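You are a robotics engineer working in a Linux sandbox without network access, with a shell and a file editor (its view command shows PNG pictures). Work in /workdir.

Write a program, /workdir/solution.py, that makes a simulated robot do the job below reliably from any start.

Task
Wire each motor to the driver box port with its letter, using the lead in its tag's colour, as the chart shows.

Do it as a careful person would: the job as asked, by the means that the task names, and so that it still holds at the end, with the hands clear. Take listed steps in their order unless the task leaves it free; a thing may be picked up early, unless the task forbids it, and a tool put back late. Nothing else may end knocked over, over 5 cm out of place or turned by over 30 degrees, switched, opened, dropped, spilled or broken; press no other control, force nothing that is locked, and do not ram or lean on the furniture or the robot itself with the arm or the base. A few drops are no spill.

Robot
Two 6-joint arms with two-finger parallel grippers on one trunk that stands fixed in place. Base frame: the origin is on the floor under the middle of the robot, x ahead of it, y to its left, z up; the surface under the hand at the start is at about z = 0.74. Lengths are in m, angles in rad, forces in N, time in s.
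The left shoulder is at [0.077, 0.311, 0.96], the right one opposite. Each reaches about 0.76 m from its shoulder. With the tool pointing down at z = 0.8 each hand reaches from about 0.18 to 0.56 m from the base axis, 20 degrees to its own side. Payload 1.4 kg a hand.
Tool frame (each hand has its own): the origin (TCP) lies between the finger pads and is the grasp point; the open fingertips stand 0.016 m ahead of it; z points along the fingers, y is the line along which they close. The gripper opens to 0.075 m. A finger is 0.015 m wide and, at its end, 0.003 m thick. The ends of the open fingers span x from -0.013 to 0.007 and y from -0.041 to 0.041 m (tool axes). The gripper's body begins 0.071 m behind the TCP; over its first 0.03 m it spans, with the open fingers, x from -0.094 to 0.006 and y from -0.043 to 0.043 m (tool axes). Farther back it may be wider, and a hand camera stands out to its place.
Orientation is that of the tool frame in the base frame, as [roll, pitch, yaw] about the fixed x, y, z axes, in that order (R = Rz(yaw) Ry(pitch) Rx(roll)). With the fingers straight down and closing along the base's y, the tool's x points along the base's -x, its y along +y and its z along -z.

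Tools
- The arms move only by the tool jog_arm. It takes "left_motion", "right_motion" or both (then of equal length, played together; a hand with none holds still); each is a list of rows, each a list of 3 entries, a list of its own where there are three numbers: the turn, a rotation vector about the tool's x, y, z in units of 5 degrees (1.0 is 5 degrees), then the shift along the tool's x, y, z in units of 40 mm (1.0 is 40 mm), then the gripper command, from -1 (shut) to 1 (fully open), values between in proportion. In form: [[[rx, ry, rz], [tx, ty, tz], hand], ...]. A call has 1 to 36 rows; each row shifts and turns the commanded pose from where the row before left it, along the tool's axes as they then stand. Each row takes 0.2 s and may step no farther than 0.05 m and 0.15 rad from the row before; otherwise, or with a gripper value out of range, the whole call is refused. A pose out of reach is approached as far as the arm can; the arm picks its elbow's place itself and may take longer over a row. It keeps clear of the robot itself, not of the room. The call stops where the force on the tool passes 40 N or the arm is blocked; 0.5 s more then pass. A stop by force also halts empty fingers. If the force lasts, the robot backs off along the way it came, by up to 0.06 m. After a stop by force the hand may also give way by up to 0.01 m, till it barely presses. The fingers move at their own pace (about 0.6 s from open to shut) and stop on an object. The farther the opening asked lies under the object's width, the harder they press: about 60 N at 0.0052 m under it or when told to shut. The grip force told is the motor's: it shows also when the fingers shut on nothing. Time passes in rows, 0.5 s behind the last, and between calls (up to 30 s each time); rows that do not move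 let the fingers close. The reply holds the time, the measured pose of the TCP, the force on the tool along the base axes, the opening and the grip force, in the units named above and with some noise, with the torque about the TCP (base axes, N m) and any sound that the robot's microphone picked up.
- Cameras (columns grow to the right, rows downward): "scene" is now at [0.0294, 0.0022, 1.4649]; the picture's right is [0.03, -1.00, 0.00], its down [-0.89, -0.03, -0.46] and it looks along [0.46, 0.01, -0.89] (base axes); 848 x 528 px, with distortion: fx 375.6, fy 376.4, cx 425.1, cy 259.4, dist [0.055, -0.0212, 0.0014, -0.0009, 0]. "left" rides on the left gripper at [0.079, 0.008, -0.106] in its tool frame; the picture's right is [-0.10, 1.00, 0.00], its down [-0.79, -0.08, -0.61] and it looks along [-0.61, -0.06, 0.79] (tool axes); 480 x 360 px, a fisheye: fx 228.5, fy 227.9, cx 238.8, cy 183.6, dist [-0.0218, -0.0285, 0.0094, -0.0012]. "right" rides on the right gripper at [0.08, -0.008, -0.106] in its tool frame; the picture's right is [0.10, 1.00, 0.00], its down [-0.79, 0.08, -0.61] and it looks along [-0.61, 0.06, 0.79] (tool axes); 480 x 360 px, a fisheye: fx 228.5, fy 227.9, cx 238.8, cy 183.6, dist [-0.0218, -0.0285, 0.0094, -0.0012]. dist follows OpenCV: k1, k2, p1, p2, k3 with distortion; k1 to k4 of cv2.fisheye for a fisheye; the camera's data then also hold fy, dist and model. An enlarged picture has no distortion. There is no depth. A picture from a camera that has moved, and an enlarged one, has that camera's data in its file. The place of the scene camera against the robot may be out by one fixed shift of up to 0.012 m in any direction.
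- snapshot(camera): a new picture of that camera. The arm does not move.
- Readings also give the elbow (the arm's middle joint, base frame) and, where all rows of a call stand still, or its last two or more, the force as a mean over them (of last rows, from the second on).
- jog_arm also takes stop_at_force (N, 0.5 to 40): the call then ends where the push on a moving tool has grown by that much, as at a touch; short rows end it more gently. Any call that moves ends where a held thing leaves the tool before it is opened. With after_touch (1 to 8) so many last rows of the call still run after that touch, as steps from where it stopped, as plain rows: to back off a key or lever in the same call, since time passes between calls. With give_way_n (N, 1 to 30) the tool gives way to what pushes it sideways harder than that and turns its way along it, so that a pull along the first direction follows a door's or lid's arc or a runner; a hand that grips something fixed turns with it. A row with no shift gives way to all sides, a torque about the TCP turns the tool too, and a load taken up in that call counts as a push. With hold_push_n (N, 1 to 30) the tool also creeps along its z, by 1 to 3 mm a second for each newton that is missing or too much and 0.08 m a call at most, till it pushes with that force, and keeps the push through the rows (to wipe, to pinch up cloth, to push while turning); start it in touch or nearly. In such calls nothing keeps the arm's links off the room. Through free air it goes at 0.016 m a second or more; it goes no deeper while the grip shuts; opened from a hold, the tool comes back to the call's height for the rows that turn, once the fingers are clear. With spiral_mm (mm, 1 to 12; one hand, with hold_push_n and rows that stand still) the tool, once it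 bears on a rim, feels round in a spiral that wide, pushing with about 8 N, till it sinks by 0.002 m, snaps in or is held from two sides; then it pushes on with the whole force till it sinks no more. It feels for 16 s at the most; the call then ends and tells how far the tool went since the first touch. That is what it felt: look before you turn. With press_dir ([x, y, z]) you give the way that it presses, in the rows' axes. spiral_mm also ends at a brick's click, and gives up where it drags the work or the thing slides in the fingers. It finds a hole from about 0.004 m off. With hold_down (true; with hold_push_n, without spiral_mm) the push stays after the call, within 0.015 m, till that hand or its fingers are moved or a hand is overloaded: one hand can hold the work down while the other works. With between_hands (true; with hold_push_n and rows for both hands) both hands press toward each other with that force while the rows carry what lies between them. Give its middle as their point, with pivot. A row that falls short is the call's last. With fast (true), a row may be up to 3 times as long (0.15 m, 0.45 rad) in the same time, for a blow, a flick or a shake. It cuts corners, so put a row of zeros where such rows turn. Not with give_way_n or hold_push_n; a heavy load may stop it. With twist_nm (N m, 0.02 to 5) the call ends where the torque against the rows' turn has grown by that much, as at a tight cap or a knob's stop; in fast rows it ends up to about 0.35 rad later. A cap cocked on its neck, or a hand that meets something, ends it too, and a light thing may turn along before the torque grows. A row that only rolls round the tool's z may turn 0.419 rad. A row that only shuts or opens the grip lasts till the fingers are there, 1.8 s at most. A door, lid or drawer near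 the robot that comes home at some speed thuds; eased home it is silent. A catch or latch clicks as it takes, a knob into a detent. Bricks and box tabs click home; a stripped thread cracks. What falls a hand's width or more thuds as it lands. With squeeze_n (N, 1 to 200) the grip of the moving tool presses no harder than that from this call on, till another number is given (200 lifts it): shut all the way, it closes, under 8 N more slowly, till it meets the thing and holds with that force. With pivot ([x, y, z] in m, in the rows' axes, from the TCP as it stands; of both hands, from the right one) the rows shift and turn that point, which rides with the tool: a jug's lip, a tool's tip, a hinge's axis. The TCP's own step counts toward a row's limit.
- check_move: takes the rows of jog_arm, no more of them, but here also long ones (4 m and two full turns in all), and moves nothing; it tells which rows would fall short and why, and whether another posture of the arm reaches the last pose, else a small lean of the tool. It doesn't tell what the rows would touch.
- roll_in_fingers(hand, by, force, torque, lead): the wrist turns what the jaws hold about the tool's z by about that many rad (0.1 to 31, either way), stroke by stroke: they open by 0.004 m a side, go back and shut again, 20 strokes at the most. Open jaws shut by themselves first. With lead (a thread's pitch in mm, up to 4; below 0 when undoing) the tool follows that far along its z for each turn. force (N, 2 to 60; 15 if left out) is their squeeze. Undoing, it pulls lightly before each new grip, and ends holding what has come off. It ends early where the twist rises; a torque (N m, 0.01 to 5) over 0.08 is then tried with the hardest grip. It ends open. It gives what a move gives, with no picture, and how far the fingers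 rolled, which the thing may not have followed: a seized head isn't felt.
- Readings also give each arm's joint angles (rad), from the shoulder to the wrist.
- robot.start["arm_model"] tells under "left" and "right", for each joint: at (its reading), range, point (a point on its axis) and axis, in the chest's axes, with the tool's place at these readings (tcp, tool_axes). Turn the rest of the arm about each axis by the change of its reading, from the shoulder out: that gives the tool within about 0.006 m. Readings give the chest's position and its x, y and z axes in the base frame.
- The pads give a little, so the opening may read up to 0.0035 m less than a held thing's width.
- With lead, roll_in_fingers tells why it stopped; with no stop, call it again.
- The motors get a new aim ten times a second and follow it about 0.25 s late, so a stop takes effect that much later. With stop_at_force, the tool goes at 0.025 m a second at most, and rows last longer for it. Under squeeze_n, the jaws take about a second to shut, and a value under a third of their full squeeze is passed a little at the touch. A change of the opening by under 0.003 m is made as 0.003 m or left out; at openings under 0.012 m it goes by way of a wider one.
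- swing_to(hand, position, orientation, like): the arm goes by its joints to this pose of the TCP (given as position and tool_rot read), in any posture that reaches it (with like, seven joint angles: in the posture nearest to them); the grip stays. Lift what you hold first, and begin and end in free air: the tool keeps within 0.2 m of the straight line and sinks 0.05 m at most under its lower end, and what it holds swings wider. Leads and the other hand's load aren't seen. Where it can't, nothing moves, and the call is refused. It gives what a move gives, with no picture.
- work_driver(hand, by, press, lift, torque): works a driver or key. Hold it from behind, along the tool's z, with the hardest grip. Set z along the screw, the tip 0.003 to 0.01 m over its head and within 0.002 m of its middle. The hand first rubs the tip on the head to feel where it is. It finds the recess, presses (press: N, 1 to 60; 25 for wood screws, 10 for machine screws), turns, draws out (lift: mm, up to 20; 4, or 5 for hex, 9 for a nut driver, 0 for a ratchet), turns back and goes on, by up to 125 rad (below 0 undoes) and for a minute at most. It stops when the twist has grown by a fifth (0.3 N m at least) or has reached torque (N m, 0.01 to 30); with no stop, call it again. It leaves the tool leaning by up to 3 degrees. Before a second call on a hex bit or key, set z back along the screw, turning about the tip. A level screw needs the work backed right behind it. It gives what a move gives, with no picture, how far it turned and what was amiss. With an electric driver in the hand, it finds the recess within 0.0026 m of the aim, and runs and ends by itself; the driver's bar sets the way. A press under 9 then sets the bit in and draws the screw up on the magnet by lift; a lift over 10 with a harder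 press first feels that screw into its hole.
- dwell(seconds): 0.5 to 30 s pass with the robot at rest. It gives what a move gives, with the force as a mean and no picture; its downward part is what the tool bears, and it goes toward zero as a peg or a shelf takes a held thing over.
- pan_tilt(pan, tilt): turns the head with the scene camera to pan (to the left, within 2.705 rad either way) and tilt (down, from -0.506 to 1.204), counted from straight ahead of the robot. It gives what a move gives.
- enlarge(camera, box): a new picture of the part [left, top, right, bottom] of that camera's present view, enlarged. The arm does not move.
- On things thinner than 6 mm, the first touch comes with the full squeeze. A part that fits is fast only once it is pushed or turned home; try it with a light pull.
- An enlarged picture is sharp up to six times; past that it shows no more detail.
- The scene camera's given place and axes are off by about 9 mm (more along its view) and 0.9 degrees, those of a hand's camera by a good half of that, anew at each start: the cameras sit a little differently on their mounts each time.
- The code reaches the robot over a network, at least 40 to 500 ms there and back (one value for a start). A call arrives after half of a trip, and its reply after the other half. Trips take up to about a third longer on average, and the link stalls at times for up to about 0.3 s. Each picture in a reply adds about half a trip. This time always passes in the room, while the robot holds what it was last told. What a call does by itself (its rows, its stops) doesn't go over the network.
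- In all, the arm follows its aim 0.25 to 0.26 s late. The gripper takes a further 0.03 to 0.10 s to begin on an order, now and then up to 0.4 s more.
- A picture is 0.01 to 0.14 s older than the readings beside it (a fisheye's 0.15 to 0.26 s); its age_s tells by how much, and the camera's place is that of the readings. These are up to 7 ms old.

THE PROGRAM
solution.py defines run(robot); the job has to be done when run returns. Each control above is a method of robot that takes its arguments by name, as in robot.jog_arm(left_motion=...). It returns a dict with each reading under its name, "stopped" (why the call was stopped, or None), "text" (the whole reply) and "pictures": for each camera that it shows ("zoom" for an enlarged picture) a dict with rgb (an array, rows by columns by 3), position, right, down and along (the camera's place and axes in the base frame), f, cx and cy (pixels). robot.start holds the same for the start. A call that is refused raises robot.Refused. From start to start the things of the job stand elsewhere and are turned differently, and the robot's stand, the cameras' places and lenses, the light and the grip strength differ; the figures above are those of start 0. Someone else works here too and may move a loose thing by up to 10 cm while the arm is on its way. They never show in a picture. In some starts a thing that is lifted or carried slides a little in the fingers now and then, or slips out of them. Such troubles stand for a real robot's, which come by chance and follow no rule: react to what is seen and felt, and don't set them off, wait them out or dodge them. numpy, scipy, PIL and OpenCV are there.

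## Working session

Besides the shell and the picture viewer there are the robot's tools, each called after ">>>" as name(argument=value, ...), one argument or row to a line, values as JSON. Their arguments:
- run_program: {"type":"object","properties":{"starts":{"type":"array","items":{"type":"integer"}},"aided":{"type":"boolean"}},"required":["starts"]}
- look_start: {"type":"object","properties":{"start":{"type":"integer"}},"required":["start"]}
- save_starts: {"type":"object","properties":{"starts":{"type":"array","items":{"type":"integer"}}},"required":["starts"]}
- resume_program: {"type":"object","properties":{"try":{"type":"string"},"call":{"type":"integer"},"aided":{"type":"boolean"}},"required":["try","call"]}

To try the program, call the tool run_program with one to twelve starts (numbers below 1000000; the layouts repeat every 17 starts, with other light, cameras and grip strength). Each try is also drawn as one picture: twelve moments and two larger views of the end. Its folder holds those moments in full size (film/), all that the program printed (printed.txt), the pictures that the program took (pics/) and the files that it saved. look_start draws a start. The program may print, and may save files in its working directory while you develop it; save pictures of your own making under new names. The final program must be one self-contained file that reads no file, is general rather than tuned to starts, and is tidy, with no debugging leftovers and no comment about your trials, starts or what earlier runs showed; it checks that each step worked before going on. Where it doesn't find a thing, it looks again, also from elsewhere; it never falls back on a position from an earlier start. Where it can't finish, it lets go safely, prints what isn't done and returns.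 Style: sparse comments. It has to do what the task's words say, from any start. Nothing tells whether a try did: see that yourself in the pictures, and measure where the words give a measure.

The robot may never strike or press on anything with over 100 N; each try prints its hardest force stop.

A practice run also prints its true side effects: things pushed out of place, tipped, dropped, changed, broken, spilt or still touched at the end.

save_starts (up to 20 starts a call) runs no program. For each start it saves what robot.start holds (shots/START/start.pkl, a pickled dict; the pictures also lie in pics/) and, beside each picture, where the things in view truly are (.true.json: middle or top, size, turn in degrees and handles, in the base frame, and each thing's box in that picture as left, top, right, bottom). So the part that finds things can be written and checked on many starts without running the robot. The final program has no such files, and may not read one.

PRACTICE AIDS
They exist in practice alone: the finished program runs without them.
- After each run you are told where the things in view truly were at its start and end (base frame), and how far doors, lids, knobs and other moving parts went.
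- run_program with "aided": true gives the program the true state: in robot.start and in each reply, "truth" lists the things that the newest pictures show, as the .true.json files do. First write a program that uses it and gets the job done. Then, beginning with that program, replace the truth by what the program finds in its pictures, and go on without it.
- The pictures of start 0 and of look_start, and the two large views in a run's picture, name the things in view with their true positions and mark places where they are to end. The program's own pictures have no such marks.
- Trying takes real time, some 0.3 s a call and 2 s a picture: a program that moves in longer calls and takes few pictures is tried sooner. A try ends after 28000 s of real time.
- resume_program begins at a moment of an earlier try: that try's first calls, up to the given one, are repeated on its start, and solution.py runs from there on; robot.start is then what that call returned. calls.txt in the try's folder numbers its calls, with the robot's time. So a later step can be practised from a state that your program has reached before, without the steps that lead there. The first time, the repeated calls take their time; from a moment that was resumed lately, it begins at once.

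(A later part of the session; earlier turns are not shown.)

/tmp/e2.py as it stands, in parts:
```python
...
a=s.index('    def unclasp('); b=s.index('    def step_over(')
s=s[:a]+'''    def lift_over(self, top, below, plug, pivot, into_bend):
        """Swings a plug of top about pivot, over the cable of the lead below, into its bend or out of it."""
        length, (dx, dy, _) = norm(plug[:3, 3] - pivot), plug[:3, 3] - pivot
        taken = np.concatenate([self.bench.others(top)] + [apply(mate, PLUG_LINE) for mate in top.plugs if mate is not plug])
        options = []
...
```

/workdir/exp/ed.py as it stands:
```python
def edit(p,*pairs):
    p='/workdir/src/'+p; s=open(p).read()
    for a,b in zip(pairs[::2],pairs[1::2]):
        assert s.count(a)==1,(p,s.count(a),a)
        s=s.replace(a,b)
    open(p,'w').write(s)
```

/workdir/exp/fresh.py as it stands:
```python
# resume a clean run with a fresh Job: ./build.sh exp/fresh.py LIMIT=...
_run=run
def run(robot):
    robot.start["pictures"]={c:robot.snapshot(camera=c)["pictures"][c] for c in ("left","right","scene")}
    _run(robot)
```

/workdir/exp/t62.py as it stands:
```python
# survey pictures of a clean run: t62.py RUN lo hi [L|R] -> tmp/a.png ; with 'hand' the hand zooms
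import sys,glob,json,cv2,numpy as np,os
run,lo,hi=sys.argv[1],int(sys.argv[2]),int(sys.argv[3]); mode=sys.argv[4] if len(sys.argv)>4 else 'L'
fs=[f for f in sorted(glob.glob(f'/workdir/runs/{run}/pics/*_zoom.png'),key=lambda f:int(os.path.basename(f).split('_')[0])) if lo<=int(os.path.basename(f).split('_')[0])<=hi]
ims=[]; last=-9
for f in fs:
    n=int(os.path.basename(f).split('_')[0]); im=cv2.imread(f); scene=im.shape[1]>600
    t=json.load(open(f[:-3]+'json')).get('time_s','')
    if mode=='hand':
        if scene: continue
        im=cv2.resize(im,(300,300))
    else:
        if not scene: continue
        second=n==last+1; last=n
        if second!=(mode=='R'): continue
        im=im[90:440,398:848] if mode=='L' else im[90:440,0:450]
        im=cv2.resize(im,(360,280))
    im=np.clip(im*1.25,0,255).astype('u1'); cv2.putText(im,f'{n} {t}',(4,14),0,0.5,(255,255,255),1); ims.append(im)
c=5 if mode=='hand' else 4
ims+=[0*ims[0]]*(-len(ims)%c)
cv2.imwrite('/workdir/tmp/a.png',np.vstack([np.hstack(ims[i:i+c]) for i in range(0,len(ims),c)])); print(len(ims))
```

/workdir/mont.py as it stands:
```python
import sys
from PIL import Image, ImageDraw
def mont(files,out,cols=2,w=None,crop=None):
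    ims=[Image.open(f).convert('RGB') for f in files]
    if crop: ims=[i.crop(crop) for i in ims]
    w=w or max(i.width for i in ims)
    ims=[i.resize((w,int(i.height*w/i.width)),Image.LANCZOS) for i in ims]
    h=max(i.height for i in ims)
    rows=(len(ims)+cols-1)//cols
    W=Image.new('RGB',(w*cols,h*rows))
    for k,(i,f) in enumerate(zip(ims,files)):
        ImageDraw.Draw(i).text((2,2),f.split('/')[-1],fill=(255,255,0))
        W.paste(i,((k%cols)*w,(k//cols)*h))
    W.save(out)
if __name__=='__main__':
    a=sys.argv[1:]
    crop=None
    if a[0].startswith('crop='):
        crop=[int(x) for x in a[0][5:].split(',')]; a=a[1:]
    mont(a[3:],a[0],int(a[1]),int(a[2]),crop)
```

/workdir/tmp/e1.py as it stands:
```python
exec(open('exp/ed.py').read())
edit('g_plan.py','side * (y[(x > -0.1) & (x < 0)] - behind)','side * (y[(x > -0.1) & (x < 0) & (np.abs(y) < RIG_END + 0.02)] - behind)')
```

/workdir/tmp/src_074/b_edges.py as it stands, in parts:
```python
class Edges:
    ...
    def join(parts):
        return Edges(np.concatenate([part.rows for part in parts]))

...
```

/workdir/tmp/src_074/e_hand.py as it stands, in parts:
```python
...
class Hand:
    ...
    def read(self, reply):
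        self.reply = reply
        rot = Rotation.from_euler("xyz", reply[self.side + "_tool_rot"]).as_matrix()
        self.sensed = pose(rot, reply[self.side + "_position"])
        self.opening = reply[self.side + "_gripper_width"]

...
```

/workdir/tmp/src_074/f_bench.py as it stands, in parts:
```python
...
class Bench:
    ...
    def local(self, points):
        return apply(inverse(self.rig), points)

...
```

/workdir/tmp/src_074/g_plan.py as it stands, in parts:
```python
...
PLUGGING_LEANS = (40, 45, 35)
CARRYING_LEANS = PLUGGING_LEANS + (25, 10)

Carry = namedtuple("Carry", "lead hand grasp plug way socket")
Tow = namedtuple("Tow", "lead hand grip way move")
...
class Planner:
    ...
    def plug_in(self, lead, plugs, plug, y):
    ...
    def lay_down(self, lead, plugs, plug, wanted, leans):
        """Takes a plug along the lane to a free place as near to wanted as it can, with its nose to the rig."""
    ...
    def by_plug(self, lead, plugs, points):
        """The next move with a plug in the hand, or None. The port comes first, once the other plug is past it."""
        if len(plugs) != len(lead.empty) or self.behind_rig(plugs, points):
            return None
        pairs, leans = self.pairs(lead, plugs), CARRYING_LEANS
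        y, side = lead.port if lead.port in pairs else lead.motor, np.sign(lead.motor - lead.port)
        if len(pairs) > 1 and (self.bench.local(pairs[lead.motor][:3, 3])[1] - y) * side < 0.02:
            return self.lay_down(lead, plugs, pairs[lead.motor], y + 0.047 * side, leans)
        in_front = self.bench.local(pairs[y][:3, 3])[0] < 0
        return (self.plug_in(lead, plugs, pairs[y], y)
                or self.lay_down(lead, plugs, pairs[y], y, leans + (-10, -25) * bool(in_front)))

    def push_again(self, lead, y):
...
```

>>> run_program(
  starts=[1355,1356,1357,1358,1359,1360,1361,1362,1363,1364,1365,1366],
)

```text
start 1355: the program ran to its end; ended at 448 s after 393 calls; force stops 0; side effects: none; picture: runs/074_start1355/film.png
truly, at the start (base frame, m): red lead middle [0.491, -0.299, 0.743]; red plug middle [0.596, -0.307, 0.746], turned -116.0 degrees; red plug middle [0.57, -0.361, 0.746], turned -116.0 degrees; yellow lead middle [0.277, 0.458, 0.743]; yellow plug middle [0.38, 0.455, 0.746], turned -109.0 degrees; yellow plug middle [0.361, 0.398, 0.746], turned -109.0 degrees; green lead middle [0.32, -0.417, 0.743]; green plug middle [0.399, -0.483, 0.746], turned -113.0 degrees; green plug middle [0.422, -0.428, 0.746], turned -113.0 degrees; blue lead middle [0.581, 0.28, 0.743]; blue plug middle [0.675, 0.236, 0.746], turned -98.0 degrees; blue plug middle [0.683, 0.296, 0.746], turned -98.0 degrees
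truly, at the end (base frame, m): red lead middle [0.362, 0.116, 0.759]; red plug middle [0.447, 0.22, 0.776], turned -90.0 degrees; red plug middle [0.447, 0.019, 0.776], turned -90.0 degrees; yellow lead middle [0.35, 0.099, 0.759]; yellow plug middle [0.447, 0.142, 0.776], turned -90.0 degrees; yellow plug middle [0.447, 0.057, 0.776], turned -90.0 degrees; green lead middle [0.35, -0.099, 0.759]; green plug middle [0.447, -0.142, 0.776], turned -90.0 degrees; green plug middle [0.447, -0.057, 0.776], turned -90.0 degrees; blue lead middle [0.362, -0.12, 0.759]; blue plug middle [0.447, -0.22, 0.776], turned -90.0 degrees; blue plug middle [0.447, -0.02, 0.776], turned -89.0 degrees

start 1356: the program ran to its end; ended at 501 s after 391 calls; force stops 0; side effects: none; picture: runs/074_start1356/film.png
truly, at the start (base frame, m): red lead middle [0.447, -0.259, 0.744]; red plug middle [0.554, -0.269, 0.746], turned -120.0 degrees; red plug middle [0.523, -0.321, 0.746], turned -120.0 degrees; yellow lead middle [0.373, 0.372, 0.743]; yellow plug middle [0.476, 0.377, 0.746], turned -104.0 degrees; yellow plug middle [0.461, 0.319, 0.746], turned -104.0 degrees; green lead middle [0.425, -0.487, 0.743]; green plug middle [0.526, -0.465, 0.746], turned -61.0 degrees; green plug middle [0.497, -0.413, 0.746], turned -61.0 degrees; blue lead middle [0.591, 0.332, 0.743]; blue plug middle [0.683, 0.283, 0.746], turned -101.0 degrees; blue plug middle [0.695, 0.342, 0.746], turned -101.0 degrees
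truly, at the end (base frame, m): red lead middle [0.363, 0.113, 0.76]; red plug middle [0.447, 0.22, 0.776], turned -90.0 degrees; red plug middle [0.447, 0.019, 0.776], turned -90.0 degrees; yellow lead middle [0.35, 0.098, 0.759]; yellow plug middle [0.447, 0.142, 0.776], turned -90.0 degrees; yellow plug middle [0.447, 0.057, 0.776], turned -90.0 degrees; green lead middle [0.35, -0.1, 0.759]; green plug middle [0.447, -0.142, 0.776], turned -90.0 degrees; green plug middle [0.447, -0.057, 0.776], turned -90.0 degrees; blue lead middle [0.362, -0.119, 0.759]; blue plug middle [0.447, -0.22, 0.776], turned -90.0 degrees; blue plug middle [0.447, -0.019, 0.776], turned -90.0 degrees

start 1357: the program ran to its end; ended at 515 s after 409 calls; force stops 0; side effects: none; picture: runs/074_start1357/film.png
truly, at the start (base frame, m): red lead middle [0.467, -0.358, 0.743]; red plug middle [0.544, -0.335, 0.746], turned -62.0 degrees; red plug middle [0.572, -0.388, 0.746], turned -62.0 degrees; yellow lead middle [0.449, 0.45, 0.743]; yellow plug middle [0.552, 0.44, 0.746], turned -113.0 degrees; yellow plug middle [0.529, 0.384, 0.746], turned -113.0 degrees; green lead middle [0.318, -0.424, 0.743]; green plug middle [0.421, -0.431, 0.746], turned -77.0 degrees; green plug middle [0.407, -0.372, 0.747], turned -77.0 degrees; blue lead middle [0.585, 0.286, 0.743]; blue plug middle [0.687, 0.269, 0.746], turned -83.0 degrees; blue plug middle [0.679, 0.329, 0.746], turned -83.0 degrees
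truly, at the end (base frame, m): red lead middle [0.366, 0.13, 0.759]; red plug middle [0.447, 0.219, 0.776], turned -87.0 degrees; red plug middle [0.447, 0.019, 0.776], turned -90.0 degrees; yellow lead middle [0.35, 0.1, 0.759]; yellow plug middle [0.447, 0.142, 0.776], turned -90.0 degrees; yellow plug middle [0.447, 0.057, 0.776], turned -90.0 degrees; green lead middle [0.35, -0.098, 0.759]; green plug middle [0.447, -0.142, 0.776], turned -90.0 degrees; green plug middle [0.447, -0.057, 0.776], turned -90.0 degrees; blue lead middle [0.362, -0.12, 0.759]; blue plug middle [0.447, -0.22, 0.776], turned -90.0 degrees; blue plug middle [0.447, -0.019, 0.776], turned -90.0 degrees
Trying again: the fingers missed the green cable
Trying again: the fingers missed the green cable

start 1358: the program ran to its end; ended at 520 s after 463 calls; force stops 0; side effects: none; picture: runs/074_start1358/film.png
truly, at the start (base frame, m): red lead middle [0.537, -0.317, 0.744]; red plug middle [0.613, -0.248, 0.746], turned -64.0 degrees; red plug middle [0.639, -0.302, 0.746], turned -64.0 degrees; yellow lead middle [0.436, 0.363, 0.743]; yellow plug middle [0.54, 0.366, 0.746], turned -105.0 degrees; yellow plug middle [0.524, 0.308, 0.746], turned -105.0 degrees; green lead middle [0.485, -0.355, 0.743]; green plug middle [0.586, -0.373, 0.746], turned -83.0 degrees; green plug middle [0.579, -0.313, 0.746], turned -83.0 degrees; blue lead middle [0.566, 0.351, 0.745]; blue plug middle [0.667, 0.321, 0.746], turned -84.0 degrees; blue plug middle [0.66, 0.381, 0.746], turned -84.0 degrees
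truly, at the end (base frame, m): red lead middle [0.412, 0.119, 0.759]; red plug middle [0.497, 0.22, 0.776], turned -90.0 degrees; red plug middle [0.497, 0.019, 0.776], turned -90.0 degrees; yellow lead middle [0.4, 0.099, 0.759]; yellow plug middle [0.497, 0.142, 0.776], turned -90.0 degrees; yellow plug middle [0.497, 0.057, 0.776], turned -90.0 degrees; green lead middle [0.4, -0.099, 0.759]; green plug middle [0.497, -0.142, 0.776], turned -90.0 degrees; green plug middle [0.497, -0.057, 0.776], turned -90.0 degrees; blue lead middle [0.412, -0.116, 0.757]; blue plug middle [0.497, -0.22, 0.776], turned -90.0 degrees; blue plug middle [0.497, -0.019, 0.776], turned -90.0 degrees

start 1359: the program ran to its end; ended at 543 s after 403 calls; force stops 0; side effects: none; picture: runs/074_start1359/film.png
truly, at the start (base frame, m): red lead middle [0.499, -0.329, 0.744]; red plug middle [0.607, -0.307, 0.746], turned -116.0 degrees; red plug middle [0.58, -0.361, 0.746], turned -116.0 degrees; yellow lead middle [0.362, 0.322, 0.744]; yellow plug middle [0.464, 0.32, 0.746], turned -108.0 degrees; yellow plug middle [0.448, 0.263, 0.747], turned -110.0 degrees; green lead middle [0.485, -0.4, 0.743]; green plug middle [0.559, -0.472, 0.746], turned -118.0 degrees; green plug middle [0.586, -0.419, 0.746], turned -118.0 degrees; blue lead middle [0.431, 0.287, 0.743]; blue plug middle [0.516, 0.229, 0.746], turned -107.0 degrees; blue plug middle [0.535, 0.286, 0.746], turned -108.0 degrees
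truly, at the end (base frame, m): red lead middle [0.366, 0.058, 0.759]; red plug middle [0.447, 0.17, 0.776], turned -90.0 degrees; red plug middle [0.447, -0.031, 0.776], turned -91.0 degrees; yellow lead middle [0.35, 0.048, 0.759]; yellow plug middle [0.447, 0.092, 0.776], turned -90.0 degrees; yellow plug middle [0.447, 0.007, 0.776], turned -90.0 degrees; green lead middle [0.35, -0.149, 0.759]; green plug middle [0.447, -0.192, 0.776], turned -90.0 degrees; green plug middle [0.446, -0.107, 0.776], turned -90.0 degrees; blue lead middle [0.362, -0.17, 0.759]; blue plug middle [0.447, -0.27, 0.776], turned -90.0 degrees; blue plug middle [0.447, -0.069, 0.776], turned -90.0 degrees

start 1360: the program ran to its end; ended at 458 s after 388 calls; force stops 0; side effects: none; picture: runs/074_start1360/film.png
truly, at the start (base frame, m): red lead middle [0.499, -0.289, 0.743]; red plug middle [0.603, -0.268, 0.746], turned -101.0 degrees; red plug middle [0.591, -0.327, 0.746], turned -101.0 degrees; yellow lead middle [0.294, 0.44, 0.743]; yellow plug middle [0.398, 0.441, 0.746], turned -106.0 degrees; yellow plug middle [0.381, 0.383, 0.746], turned -106.0 degrees; green lead middle [0.346, -0.424, 0.743]; green plug middle [0.449, -0.434, 0.746], turned -79.0 degrees; green plug middle [0.437, -0.376, 0.746], turned -79.0 degrees; blue lead middle [0.473, 0.343, 0.743]; blue plug middle [0.549, 0.272, 0.746], turned -116.0 degrees; blue plug middle [0.576, 0.326, 0.746], turned -116.0 degrees
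truly, at the end (base frame, m): red lead middle [0.362, 0.116, 0.759]; red plug middle [0.447, 0.22, 0.776], turned -90.0 degrees; red plug middle [0.447, 0.019, 0.776], turned -91.0 degrees; yellow lead middle [0.35, 0.099, 0.759]; yellow plug middle [0.447, 0.142, 0.776], turned -90.0 degrees; yellow plug middle [0.447, 0.057, 0.776], turned -90.0 degrees; green lead middle [0.35, -0.099, 0.758]; green plug middle [0.447, -0.142, 0.776], turned -90.0 degrees; green plug middle [0.447, -0.057, 0.776], turned -90.0 degrees; blue lead middle [0.362, -0.12, 0.758]; blue plug middle [0.447, -0.22, 0.776], turned -90.0 degrees; blue plug middle [0.447, -0.019, 0.776], turned -90.0 degrees

start 1361: the program ran to its end; ended at 452 s after 371 calls; force stops 0; side effects: none; picture: runs/074_start1361/film.png
truly, at the start (base frame, m): red lead middle [0.463, -0.404, 0.743]; red plug middle [0.565, -0.389, 0.746], turned -65.0 degrees; yellow lead middle [0.264, 0.36, 0.742]; yellow plug middle [0.356, 0.408, 0.746], turned -79.0 degrees; yellow plug middle [0.367, 0.349, 0.746], turned -79.0 degrees; green lead middle [0.306, -0.51, 0.743]; green plug middle [0.409, -0.5, 0.746], turned -68.0 degrees; green plug middle [0.386, -0.444, 0.747], turned -68.0 degrees; blue lead middle [0.46, 0.27, 0.743]; blue plug middle [0.564, 0.264, 0.746], turned -76.0 degrees; blue plug middle [0.55, 0.322, 0.746], turned -76.0 degrees
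truly, at the end (base frame, m): red lead middle [0.362, 0.068, 0.759]; red plug middle [0.447, 0.17, 0.776], turned -89.0 degrees; red plug middle [0.447, -0.031, 0.776], turned -90.0 degrees; yellow lead middle [0.35, 0.049, 0.759]; yellow plug middle [0.447, 0.092, 0.776], turned -90.0 degrees; yellow plug middle [0.447, 0.007, 0.776], turned -90.0 degrees; green lead middle [0.35, -0.149, 0.759]; green plug middle [0.447, -0.192, 0.776], turned -90.0 degrees; green plug middle [0.447, -0.107, 0.776], turned -90.0 degrees; blue lead middle [0.362, -0.17, 0.759]; blue plug middle [0.447, -0.27, 0.776], turned -90.0 degrees; blue plug middle [0.447, -0.069, 0.776], turned -90.0 degrees

start 1362: the program ran to its end; ended at 711 s after 656 calls; force stops 0; side effects: none; picture: runs/074_start1362/film.png
truly, at the start (base frame, m): red lead middle [0.566, -0.311, 0.743]; red plug middle [0.669, -0.287, 0.746], turned -127.0 degrees; red plug middle [0.632, -0.335, 0.746], turned -127.0 degrees; yellow lead middle [0.421, 0.391, 0.743]; yellow plug middle [0.522, 0.414, 0.746], turned -94.0 degrees; yellow plug middle [0.518, 0.354, 0.746], turned -94.0 degrees; green lead middle [0.365, -0.513, 0.743]; green plug middle [0.463, -0.478, 0.746], turned -53.0 degrees; green plug middle [0.427, -0.43, 0.746], turned -53.0 degrees; blue lead middle [0.398, 0.274, 0.743]; blue plug middle [0.497, 0.245, 0.746], turned -89.0 degrees; blue plug middle [0.497, 0.305, 0.746], turned -89.0 degrees
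truly, at the end (base frame, m): red lead middle [0.367, 0.055, 0.758]; red plug middle [0.447, 0.17, 0.776], turned -90.0 degrees; red plug middle [0.447, -0.031, 0.776], turned -90.0 degrees; yellow lead middle [0.35, 0.049, 0.759]; yellow plug middle [0.447, 0.092, 0.776], turned -90.0 degrees; yellow plug middle [0.447, 0.007, 0.776], turned -90.0 degrees; green lead middle [0.35, -0.15, 0.759]; green plug middle [0.447, -0.192, 0.776], turned -90.0 degrees; green plug middle [0.447, -0.107, 0.776], turned -90.0 degrees; blue lead middle [0.362, -0.17, 0.759]; blue plug middle [0.447, -0.27, 0.776], turned -90.0 degrees; blue plug middle [0.447, -0.069, 0.776], turned -90.0 degrees

start 1363: the program ran to its end; ended at 501 s after 382 calls; force stops 0; side effects: none; picture: runs/074_start1363/film.png
truly, at the start (base frame, m): red lead middle [0.491, -0.382, 0.743]; red plug middle [0.597, -0.38, 0.746], turned -109.0 degrees; red plug middle [0.577, -0.437, 0.746], turned -109.0 degrees; yellow lead middle [0.421, 0.331, 0.743]; yellow plug middle [0.517, 0.37, 0.746], turned -85.0 degrees; yellow plug middle [0.522, 0.31, 0.746], turned -85.0 degrees; green lead middle [0.406, -0.524, 0.743]; green plug middle [0.508, -0.537, 0.746], turned -81.0 degrees; green plug middle [0.498, -0.478, 0.746], turned -81.0 degrees; blue lead middle [0.562, 0.197, 0.743]; blue plug middle [0.623, 0.11, 0.746], turned -120.0 degrees; blue plug middle [0.654, 0.161, 0.746], turned -120.0 degrees
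truly, at the end (base frame, m): red lead middle [0.412, 0.016, 0.759]; red plug middle [0.497, 0.12, 0.776], turned -90.0 degrees; red plug middle [0.497, -0.081, 0.776], turned -90.0 degrees; yellow lead middle [0.4, -0.001, 0.759]; yellow plug middle [0.497, 0.042, 0.776], turned -90.0 degrees; yellow plug middle [0.497, -0.043, 0.776], turned -90.0 degrees; green lead middle [0.4, -0.199, 0.759]; green plug middle [0.497, -0.242, 0.776], turned -90.0 degrees; green plug middle [0.497, -0.157, 0.776], turned -90.0 degrees; blue lead middle [0.413, -0.214, 0.759]; blue plug middle [0.497, -0.32, 0.776], turned -90.0 degrees; blue plug middle [0.497, -0.119, 0.776], turned -90.0 degrees

start 1364: the program ran to its end; ended at 427 s after 349 calls; force stops 0; side effects: none; picture: runs/074_start1364/film.png
truly, at the start (base frame, m): red lead middle [0.578, -0.357, 0.743]; red plug middle [0.673, -0.317, 0.746], turned -84.0 degrees; red plug middle [0.68, -0.377, 0.746], turned -84.0 degrees; yellow lead middle [0.272, 0.385, 0.743]; yellow plug middle [0.372, 0.414, 0.746], turned -91.0 degrees; yellow plug middle [0.371, 0.354, 0.746], turned -91.0 degrees; green lead middle [0.404, -0.54, 0.743]; green plug middle [0.507, -0.535, 0.746], turned -70.0 degrees; green plug middle [0.487, -0.478, 0.746], turned -70.0 degrees; blue lead middle [0.43, 0.307, 0.743]; blue plug middle [0.512, 0.249, 0.746], turned -114.0 degrees; blue plug middle [0.536, 0.304, 0.746], turned -114.0 degrees
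truly, at the end (base frame, m): red lead middle [0.362, 0.07, 0.759]; red plug middle [0.447, 0.17, 0.776], turned -90.0 degrees; red plug middle [0.447, -0.031, 0.776], turned -91.0 degrees; yellow lead middle [0.35, 0.049, 0.759]; yellow plug middle [0.447, 0.092, 0.776], turned -90.0 degrees; yellow plug middle [0.447, 0.007, 0.776], turned -90.0 degrees; green lead middle [0.35, -0.149, 0.759]; green plug middle [0.447, -0.192, 0.776], turned -90.0 degrees; green plug middle [0.447, -0.107, 0.776], turned -90.0 degrees; blue lead middle [0.362, -0.172, 0.758]; blue plug middle [0.447, -0.27, 0.776], turned -91.0 degrees; blue plug middle [0.447, -0.069, 0.776], turned -90.0 degrees

start 1365: the program ran to its end; ended at 588 s after 372 calls; force stops 0; side effects: none; picture: runs/074_start1365/film.png
truly, at the start (base frame, m): red lead middle [0.615, -0.292, 0.743]; red plug middle [0.72, -0.279, 0.746], turned -104.0 degrees; red plug middle [0.705, -0.337, 0.746], turned -104.0 degrees; yellow lead middle [0.446, 0.443, 0.743]; yellow plug middle [0.537, 0.492, 0.746], turned -79.0 degrees; yellow plug middle [0.549, 0.433, 0.746], turned -79.0 degrees; green lead middle [0.342, -0.455, 0.743]; green plug middle [0.443, -0.43, 0.746], turned -59.0 degrees; green plug middle [0.412, -0.379, 0.746], turned -59.0 degrees; blue lead middle [0.61, 0.38, 0.743]; blue plug middle [0.681, 0.306, 0.746], turned -121.0 degrees; blue plug middle [0.712, 0.358, 0.746], turned -121.0 degrees
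truly, at the end (base frame, m): red lead middle [0.412, 0.115, 0.759]; red plug middle [0.497, 0.219, 0.776], turned -89.0 degrees; red plug middle [0.497, 0.019, 0.776], turned -90.0 degrees; yellow lead middle [0.4, 0.099, 0.759]; yellow plug middle [0.497, 0.142, 0.776], turned -90.0 degrees; yellow plug middle [0.497, 0.057, 0.776], turned -90.0 degrees; green lead middle [0.4, -0.099, 0.759]; green plug middle [0.497, -0.142, 0.776], turned -90.0 degrees; green plug middle [0.497, -0.057, 0.776], turned -90.0 degrees; blue lead middle [0.412, -0.121, 0.759]; blue plug middle [0.497, -0.22, 0.776], turned -90.0 degrees; blue plug middle [0.497, -0.019, 0.776], turned -90.0 degrees

start 1366: the program ran to its end; ended at 600 s after 563 calls; force stops 0; side effects: none; picture: runs/074_start1366/film.png
truly, at the start (base frame, m): red lead middle [0.512, -0.297, 0.744]; red plug middle [0.609, -0.266, 0.746], turned -89.0 degrees; red plug middle [0.613, -0.318, 0.746], turned -85.0 degrees; yellow lead middle [0.446, 0.399, 0.743]; yellow plug middle [0.526, 0.465, 0.746], turned -68.0 degrees; yellow plug middle [0.549, 0.409, 0.746], turned -68.0 degrees; green lead middle [0.484, -0.358, 0.744]; green plug middle [0.556, -0.432, 0.746], turned -119.0 degrees; green plug middle [0.586, -0.379, 0.747], turned -118.0 degrees; blue lead middle [0.558, 0.284, 0.743]; blue plug middle [0.664, 0.265, 0.746], turned -75.0 degrees; blue plug middle [0.649, 0.322, 0.746], turned -75.0 degrees
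truly, at the end (base frame, m): red lead middle [0.411, 0.117, 0.759]; red plug middle [0.496, 0.219, 0.776], turned -87.0 degrees; red plug middle [0.497, 0.019, 0.776], turned -90.0 degrees; yellow lead middle [0.4, 0.099, 0.759]; yellow plug middle [0.497, 0.142, 0.776], turned -90.0 degrees; yellow plug middle [0.497, 0.057, 0.776], turned -90.0 degrees; green lead middle [0.4, -0.1, 0.758]; green plug middle [0.497, -0.142, 0.776], turned -90.0 degrees; green plug middle [0.497, -0.057, 0.776], turned -90.0 degrees; blue lead middle [0.413, -0.115, 0.759]; blue plug middle [0.497, -0.22, 0.776], turned -90.0 degrees; blue plug middle [0.497, -0.019, 0.776], turned -90.0 degrees
Trying again: the blue plug did not go into its socket
```

```bash
cd /workdir; cat > exp/t78.py <<'E'
# steps of a clean run from calls.txt: (first call, time, n calls, n snapshots)
import sys
for run in sys.argv[1:]:
    L=[l.split() for l in open(f'/workdir/runs/{run}/calls.txt')]
    idx=[i for i in range(len(L)-1) if L[i][3]=='enlarge' and L[i+1][3]=='enlarge' and L[i-1][3]!='snapshot' and (i+2>=len(L) or L[i+2][3]!='enlarge' ) and L[i-1][3]!='enlarge' and float(L[i][1])-float(L[max(i-2,0)][1])>2]
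    print(run,' '.join(f"{L[a][0]}@{float(L[a][1]):.0f}:{b-a}/{sum(l[3]=='snapshot' for l in L[a:b])}" for a,b in zip(idx,idx[1:]+[len(L)])))
E
python3 exp/t78.py 074_start1362 074_start1366 074_start1357 074_start1360
```

```text
074_start1362 16@19:14/0 30@41:14/0 44@61:14/0 58@82:28/0 86@107:29/0 115@135:15/0 130@162:13/0 143@187:13/0 156@213:122/0 278@251:14/0 292@276:14/0 306@300:14/0 320@324:18/0 338@353:35/1 373@398:18/0 391@423:35/1 426@462:35/1 461@500:34/1 495@537:59/2 554@599:33/1 587@636:33/1 620@673:35/1 655@711:2/0
074_start1366 16@18:17/0 33@39:14/0 47@62:17/0 64@83:18/0 82@104:17/0 99@126:33/1 132@164:14/0 146@186:23/0 169@213:144/6 313@332:35/1 348@370:33/1 381@405:33/1 414@439:43/1 457@487:33/1 490@524:35/1 525@561:37/1 562@600:2/0
074_start1357 16@22:53/0 69@91:17/0 86@116:35/1 121@164:18/0 139@190:17/0 156@214:33/1 189@255:41/1 230@303:37/1 267@344:33/1 300@388:41/1 341@433:33/1 374@474:34/1 408@515:2/0
074_start1360 16@20:14/0 30@43:17/0 47@66:33/1 80@105:31/0 111@151:36/1 147@191:36/1 183@229:33/1 216@265:19/1 235@290:42/1 277@333:36/1 313@374:39/1 352@419:35/1 387@457:2/0
```

```bash
cd /workdir && sed -n 156,280p runs/074_start1362/calls.txt | awk '{print $4}' | uniq -c | tr -s ' ' | tr '\n' ';'; echo; python3 exp/t62.py 074_start1362 0 480 L
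```

```text
 2 enlarge; 110 check_move; 1 jog_arm; 1 enlarge; 8 jog_arm; 2 enlarge; 1 check_move;
20
```

View /workdir/tmp/a.png

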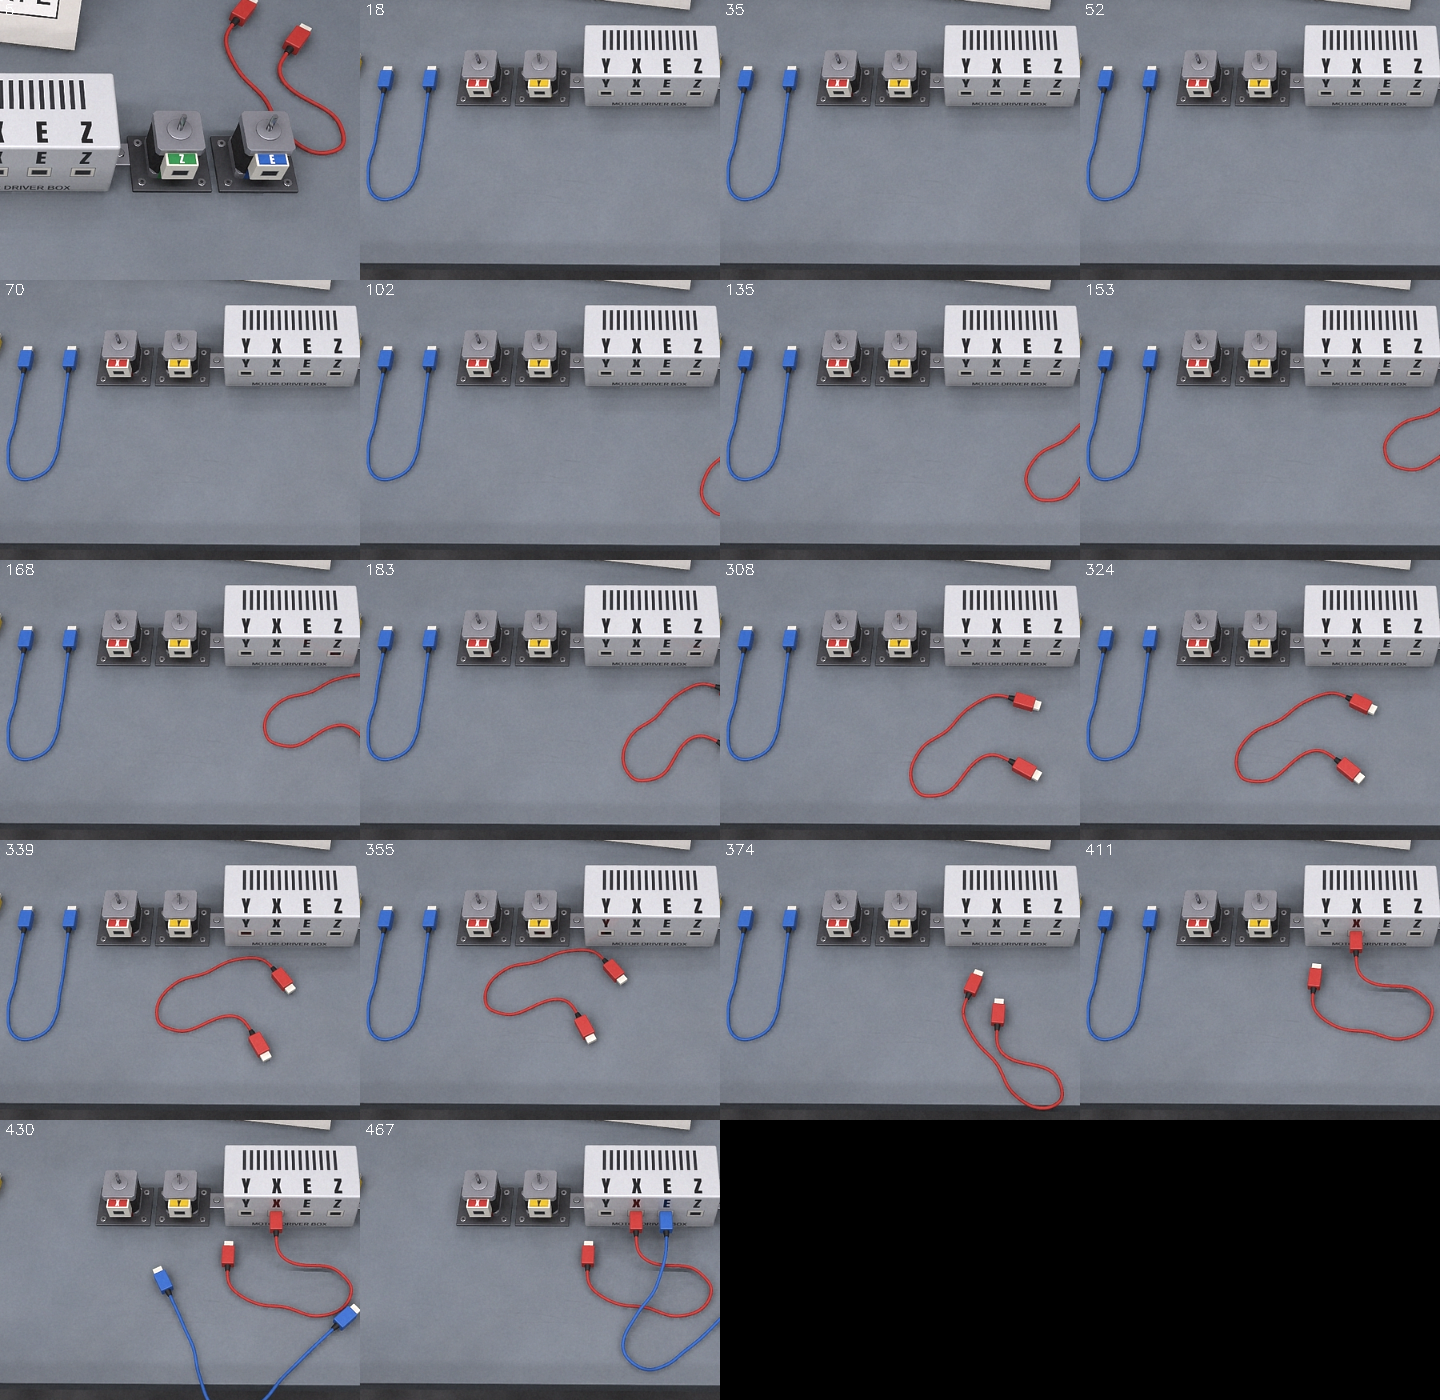

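```bash
cd /workdir && python3 - <<'E'
import glob,os,cv2,numpy as np
fs=sorted(glob.glob('runs/074_start1362/pics/*_zoom.png'),key=lambda f:int(os.path.basename(f).split('_')[0]))
ims=[];last=-9
for f in fs:
    n=int(os.path.basename(f).split('_')[0]); 
    if n>190: break
    im=cv2.imread(f)
    if im.shape[1]<600: continue
    second=n==last+1; last=n
    if second:
        im=cv2.resize(im[60:470,0:700],(525,308)); im=np.clip(im*1.25,0,255).astype('u1'); cv2.putText(im,str(n),(4,14),0,0.5,(255,255,255),1); ims.append(im)
ims+=[0*ims[0]]*(-len(ims)%3)
cv2.imwrite('tmp/a.png',np.vstack([np.hstack(ims[i:i+3]) for i in range(0,len(ims),3)]))
E
```

```text
(no output)
```

View /workdir/tmp/a.png

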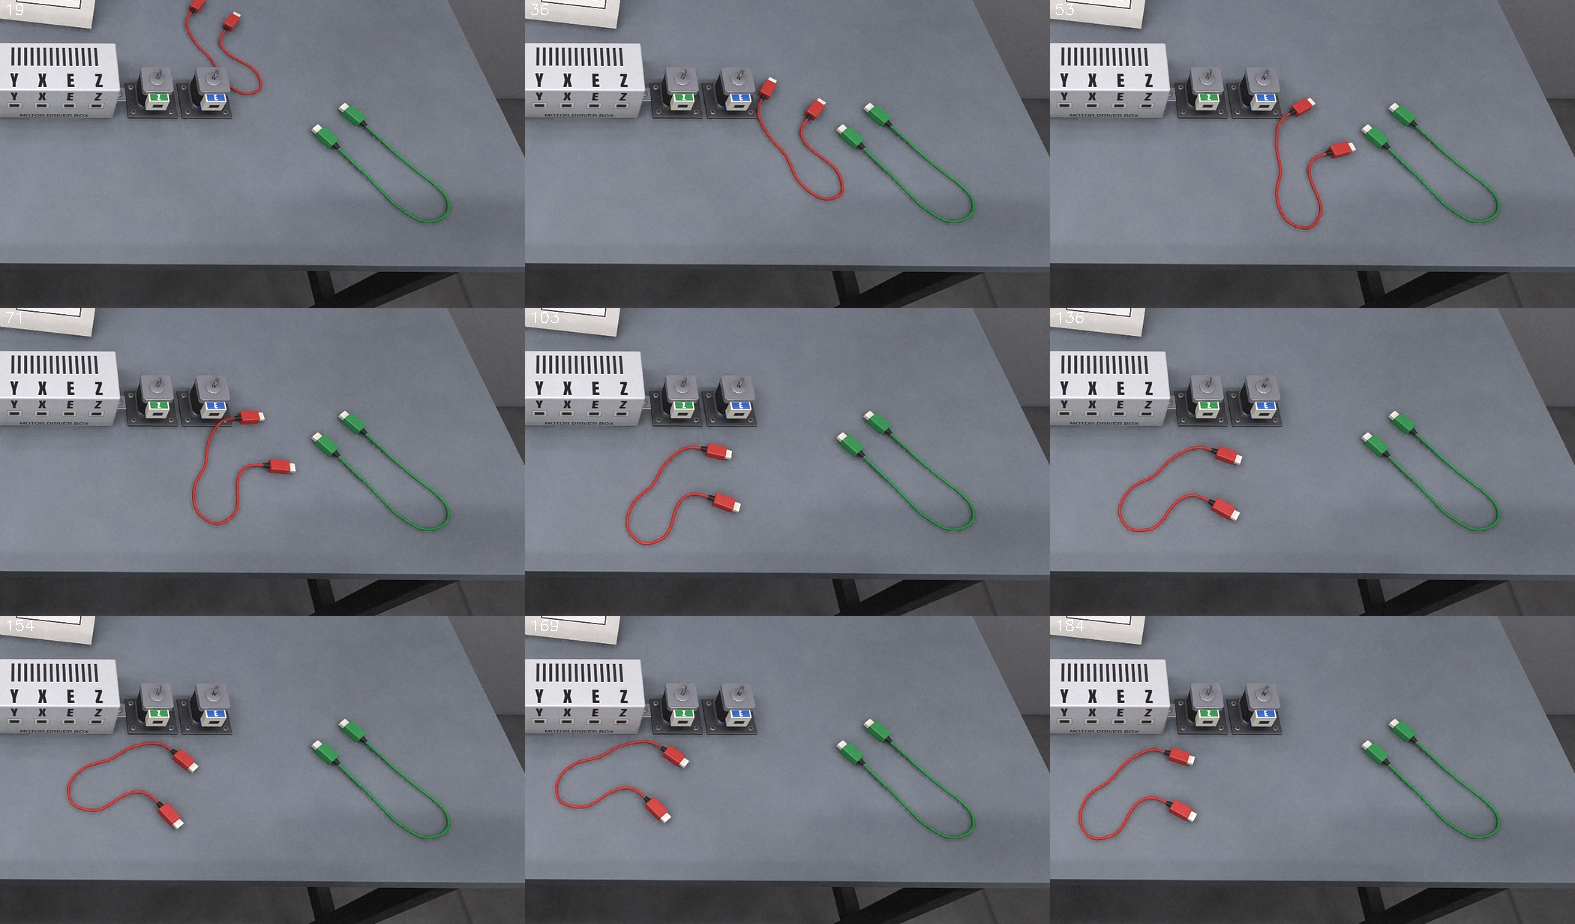

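```bash
cd /workdir; python3 - <<'E'
import glob,os,cv2,numpy as np
fs=sorted(glob.glob('runs/074_start1366/pics/*.png'),key=lambda f:int(os.path.basename(f).split('_')[0]))
sel=[f for f in fs if 195<=int(os.path.basename(f).split('_')[0])<=400]
print(len(sel),[os.path.basename(f)[:-4].replace('_zoom','') for f in sel][:90])
E
```

```text
79 ['197', '198', '201', '203', '205', '209', '211_left', '212', '215', '218', '220', '222', '224', '230_left', '231', '234', '237', '239', '241', '243', '245', '247', '249', '253_left', '254', '257', '260', '262', '264', '266', '272_left', '273', '276', '279', '281', '283', '285', '287', '289', '291', '297_left', '298', '301', '304', '306', '308', '310', '312', '318_left', '319', '322', '325', '327', '329', '331', '333', '335', '337', '348', '349', '353', '355', '357', '360', '362_right', '363', '366', '369', '371', '373', '375', '385', '386', '389', '391', '393', '397', '399_right', '400']
```

```bash
cd /workdir && P=runs/074_start1366/pics; python3 mont.py tmp/a.png 5 320 $P/205_zoom.png $P/209_zoom.png $P/212_zoom.png $P/215_zoom.png $P/224_zoom.png $P/231_zoom.png $P/249_zoom.png $P/254_zoom.png $P/266_zoom.png $P/291_zoom.png $P/312_zoom.png $P/337_zoom.png $P/360_zoom.png $P/366_zoom.png $P/375_zoom.png
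```

```text
(no output)
```

View /workdir/tmp/a.png

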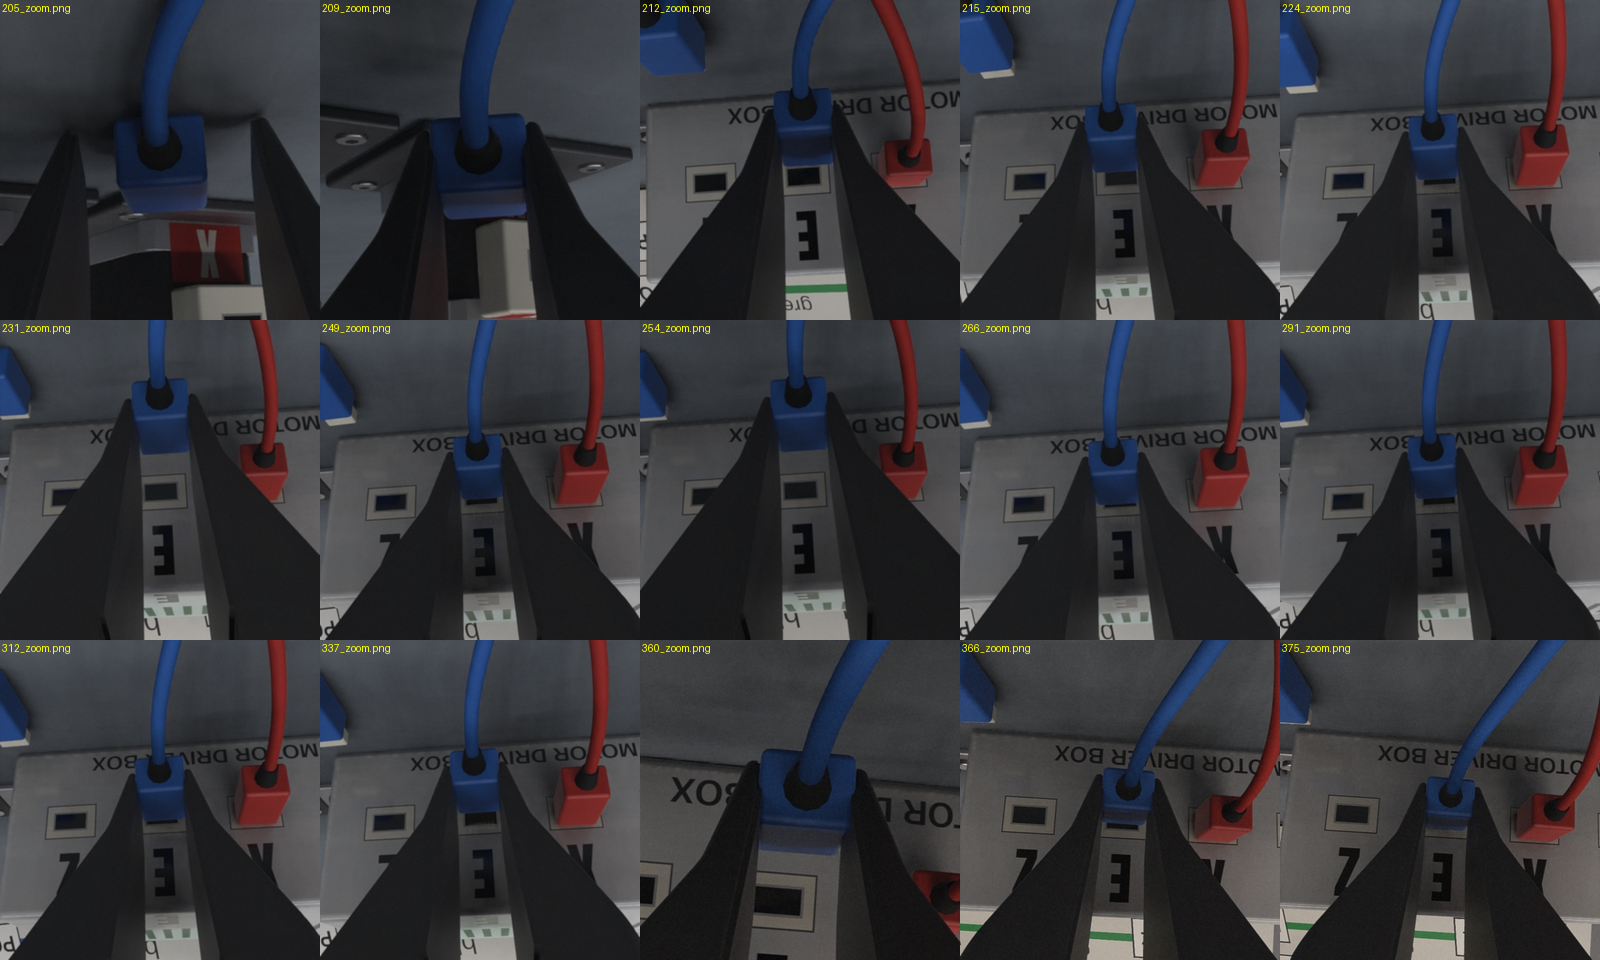

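```bash
cd /workdir; python3 - <<'E'
exec(open('exp/ed.py').read())
edit('g_plan.py',
'''        pairs, leans = self.pairs(lead, plugs), CARRYING_LEANS
        y, side = lead.port if lead.port in pairs else lead.motor, np.sign(lead.motor - lead.port)
        if len(pairs) > 1 and (self.bench.local(pairs[lead.motor][:3, 3])[1] - y) * side < 0.02:
            return self.lay_down(lead, plugs, pairs[lead.motor], y + 0.047 * side, leans)
        in_front = self.bench.local(pairs[y][:3, 3])[0] < 0
        return (self.plug_in(lead, plugs, pairs[y], y)
                or self.lay_down(lead, plugs, pairs[y], y, leans + (-10, -25) * bool(in_front)))
''','''        def leans(plug):
            return CARRYING_LEANS + (REVERSE_LEANS if self.bench.local(plug[:3, 3])[0] < 0 else ())

        pairs = self.pairs(lead, plugs)
        y, side = lead.port if lead.port in pairs else lead.motor, np.sign(lead.motor - lead.port)
        if len(pairs) > 1 and (self.bench.local(pairs[lead.motor][:3, 3])[1] - y) * side < 0.02:
            return self.lay_down(lead, plugs, pairs[lead.motor], y + 0.047 * side, leans(pairs[lead.motor]))
        return self.plug_in(lead, plugs, pairs[y], y) or self.lay_down(lead, plugs, pairs[y], y, leans(pairs[y]))
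''',
'''CARRYING_LEANS = PLUGGING_LEANS + (25, 10)
''','''CARRYING_LEANS = PLUGGING_LEANS + (25, 10)
REVERSE_LEANS = (-10, -25)
''')
E
./build.sh exp/fresh.py "LIMIT=230"
```

```text
(no output)
```

>>> resume_program(
  try="074_start1362",
  call=43,
  aided=true,
)

```text
start 1362: the program ran to its end; ended at 248 s after 143 calls; force stops 0; side effects: none; picture: runs/075_start1362/film.png
truly, at the start (base frame, m): red lead middle [0.566, -0.311, 0.743]; red plug middle [0.669, -0.287, 0.746], turned -127.0 degrees; red plug middle [0.632, -0.335, 0.746], turned -127.0 degrees; yellow lead middle [0.421, 0.391, 0.743]; yellow plug middle [0.522, 0.414, 0.746], turned -94.0 degrees; yellow plug middle [0.518, 0.354, 0.746], turned -94.0 degrees; green lead middle [0.365, -0.513, 0.743]; green plug middle [0.463, -0.478, 0.746], turned -53.0 degrees; green plug middle [0.427, -0.43, 0.746], turned -53.0 degrees; blue lead middle [0.398, 0.274, 0.743]; blue plug middle [0.497, 0.245, 0.746], turned -89.0 degrees; blue plug middle [0.497, 0.305, 0.746], turned -89.0 degrees
truly, at the end (base frame, m): red lead middle [0.367, -0.061, 0.751]; red plug middle [0.394, 0.028, 0.746], turned -83.0 degrees; red plug middle [0.447, -0.031, 0.776], turned -90.0 degrees; yellow lead middle [0.421, 0.391, 0.743]; yellow plug middle [0.522, 0.414, 0.746], turned -94.0 degrees; yellow plug middle [0.518, 0.354, 0.746], turned -94.0 degrees; green lead middle [0.365, -0.513, 0.743]; green plug middle [0.463, -0.478, 0.746], turned -53.0 degrees; green plug middle [0.427, -0.43, 0.746], turned -53.0 degrees; blue lead middle [0.281, 0.018, 0.743]; blue plug middle [0.331, -0.115, 0.748], turned -142.0 degrees; blue plug middle [0.381, 0.126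, 0.746], turned -53.0 degrees
Not done: motor X is not wired to port X with the red lead.
Not done: motor Y is not wired to port Y with the yellow lead.
Not done: motor Z is not wired to port Z with the green lead.
Not done: motor E is not wired to port E with the blue lead.
```

```bash
cd /workdir && grep "CARRY\|TOW\|SETB\|NUDGE\| plug red" runs/075*/log.txt | cut -c1-150 | head -30
```

```text
[15 77s] plug red [ -52.4 -323.9    6.3] [  1.    0.4 -74. ] 0.97 0.97
[15 77s] plug red [  16.2 -284.8    6.3] [  2.2   0.6 -59.4] 0.96 0.97
[17 77s] TOW red right [-142.2 -229.3   16. ] [ 180.    15.  -163.4] [-124.4 -212.4   56.6] [ 169.5    5.1 -174.9] [-117.1 -186.6   19. ] [180.   15. 
[29 98s] plug red [ -69.2 -303.4    6.3] [  0.8   1.1 -96.8] 0.96 0.97
[29 98s] plug red [  10.4 -278.1    6.3] [  0.5   1.8 -86.6] 0.98 0.98
[45 98s] TOW red right [-117.8 -181.    16. ] [-180.    15.  -179.8] [-118.4 -161.    55.6] [168.9   5.7 173.7] [-133.   -85.1   55.6] [168.9   5.7 16
[57 125s] plug red [ -46.2 -184.2    6.2] [   0.5    0.4 -103.7] 0.96 0.97
[57 125s] plug red [-119.7 -183.4    6.2] [   0.4   -0.4 -112.7] 0.93 0.96
[59 125s] TOW red left [-148.5  -53.1   16. ] [-180.    15.   179.9] [-133.6  -38.2   56.9] [167.2   8.1 169.8] [-123.5  -10.2   19. ] [180.   15.  16
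[71 151s] plug red [-131.7 -147.     6.4] [   0.3    0.1 -123.8] 0.98 0.96
[71 151s] plug red [ -52.2 -167.7    6.2] [   0.6   -2.6 -112.9] 0.99 0.96
[72 151s] CARRY red right None [ -52.2 -167.7    6.5] [   0.     0.  -112.9] [ -52.2 -167.7   55. ] [   0.     0.  -112.9] [-80.    2.3  55. ] [  0.  
[88 180s] plug red [-136.7 -128.4    6.3] [  0.4   0.1 -99. ] 0.85 0.97
[88 180s] plug red [-70.2  63.9   6.3] [  3.7   0.5 -18.5] 0.94 0.98
[89 180s] CARRY red left 0.019 [-136.7 -128.4    6.5] [  0.   0. -99.] [-136.7 -128.4   55. ] [  0.   0. -99.] [-80.  -1.  55.] [0. 0. 0.] [-58.  19. 
[123 223s] CARRY blue left None [ 37.1 295.    6.5] [0.  0.  2.1] [ 37.1 295.   55. ] [0.  0.  2.1] [  8. 295.  55.] [0.  0.  2.1] [-60. 295.  55.] [0
```

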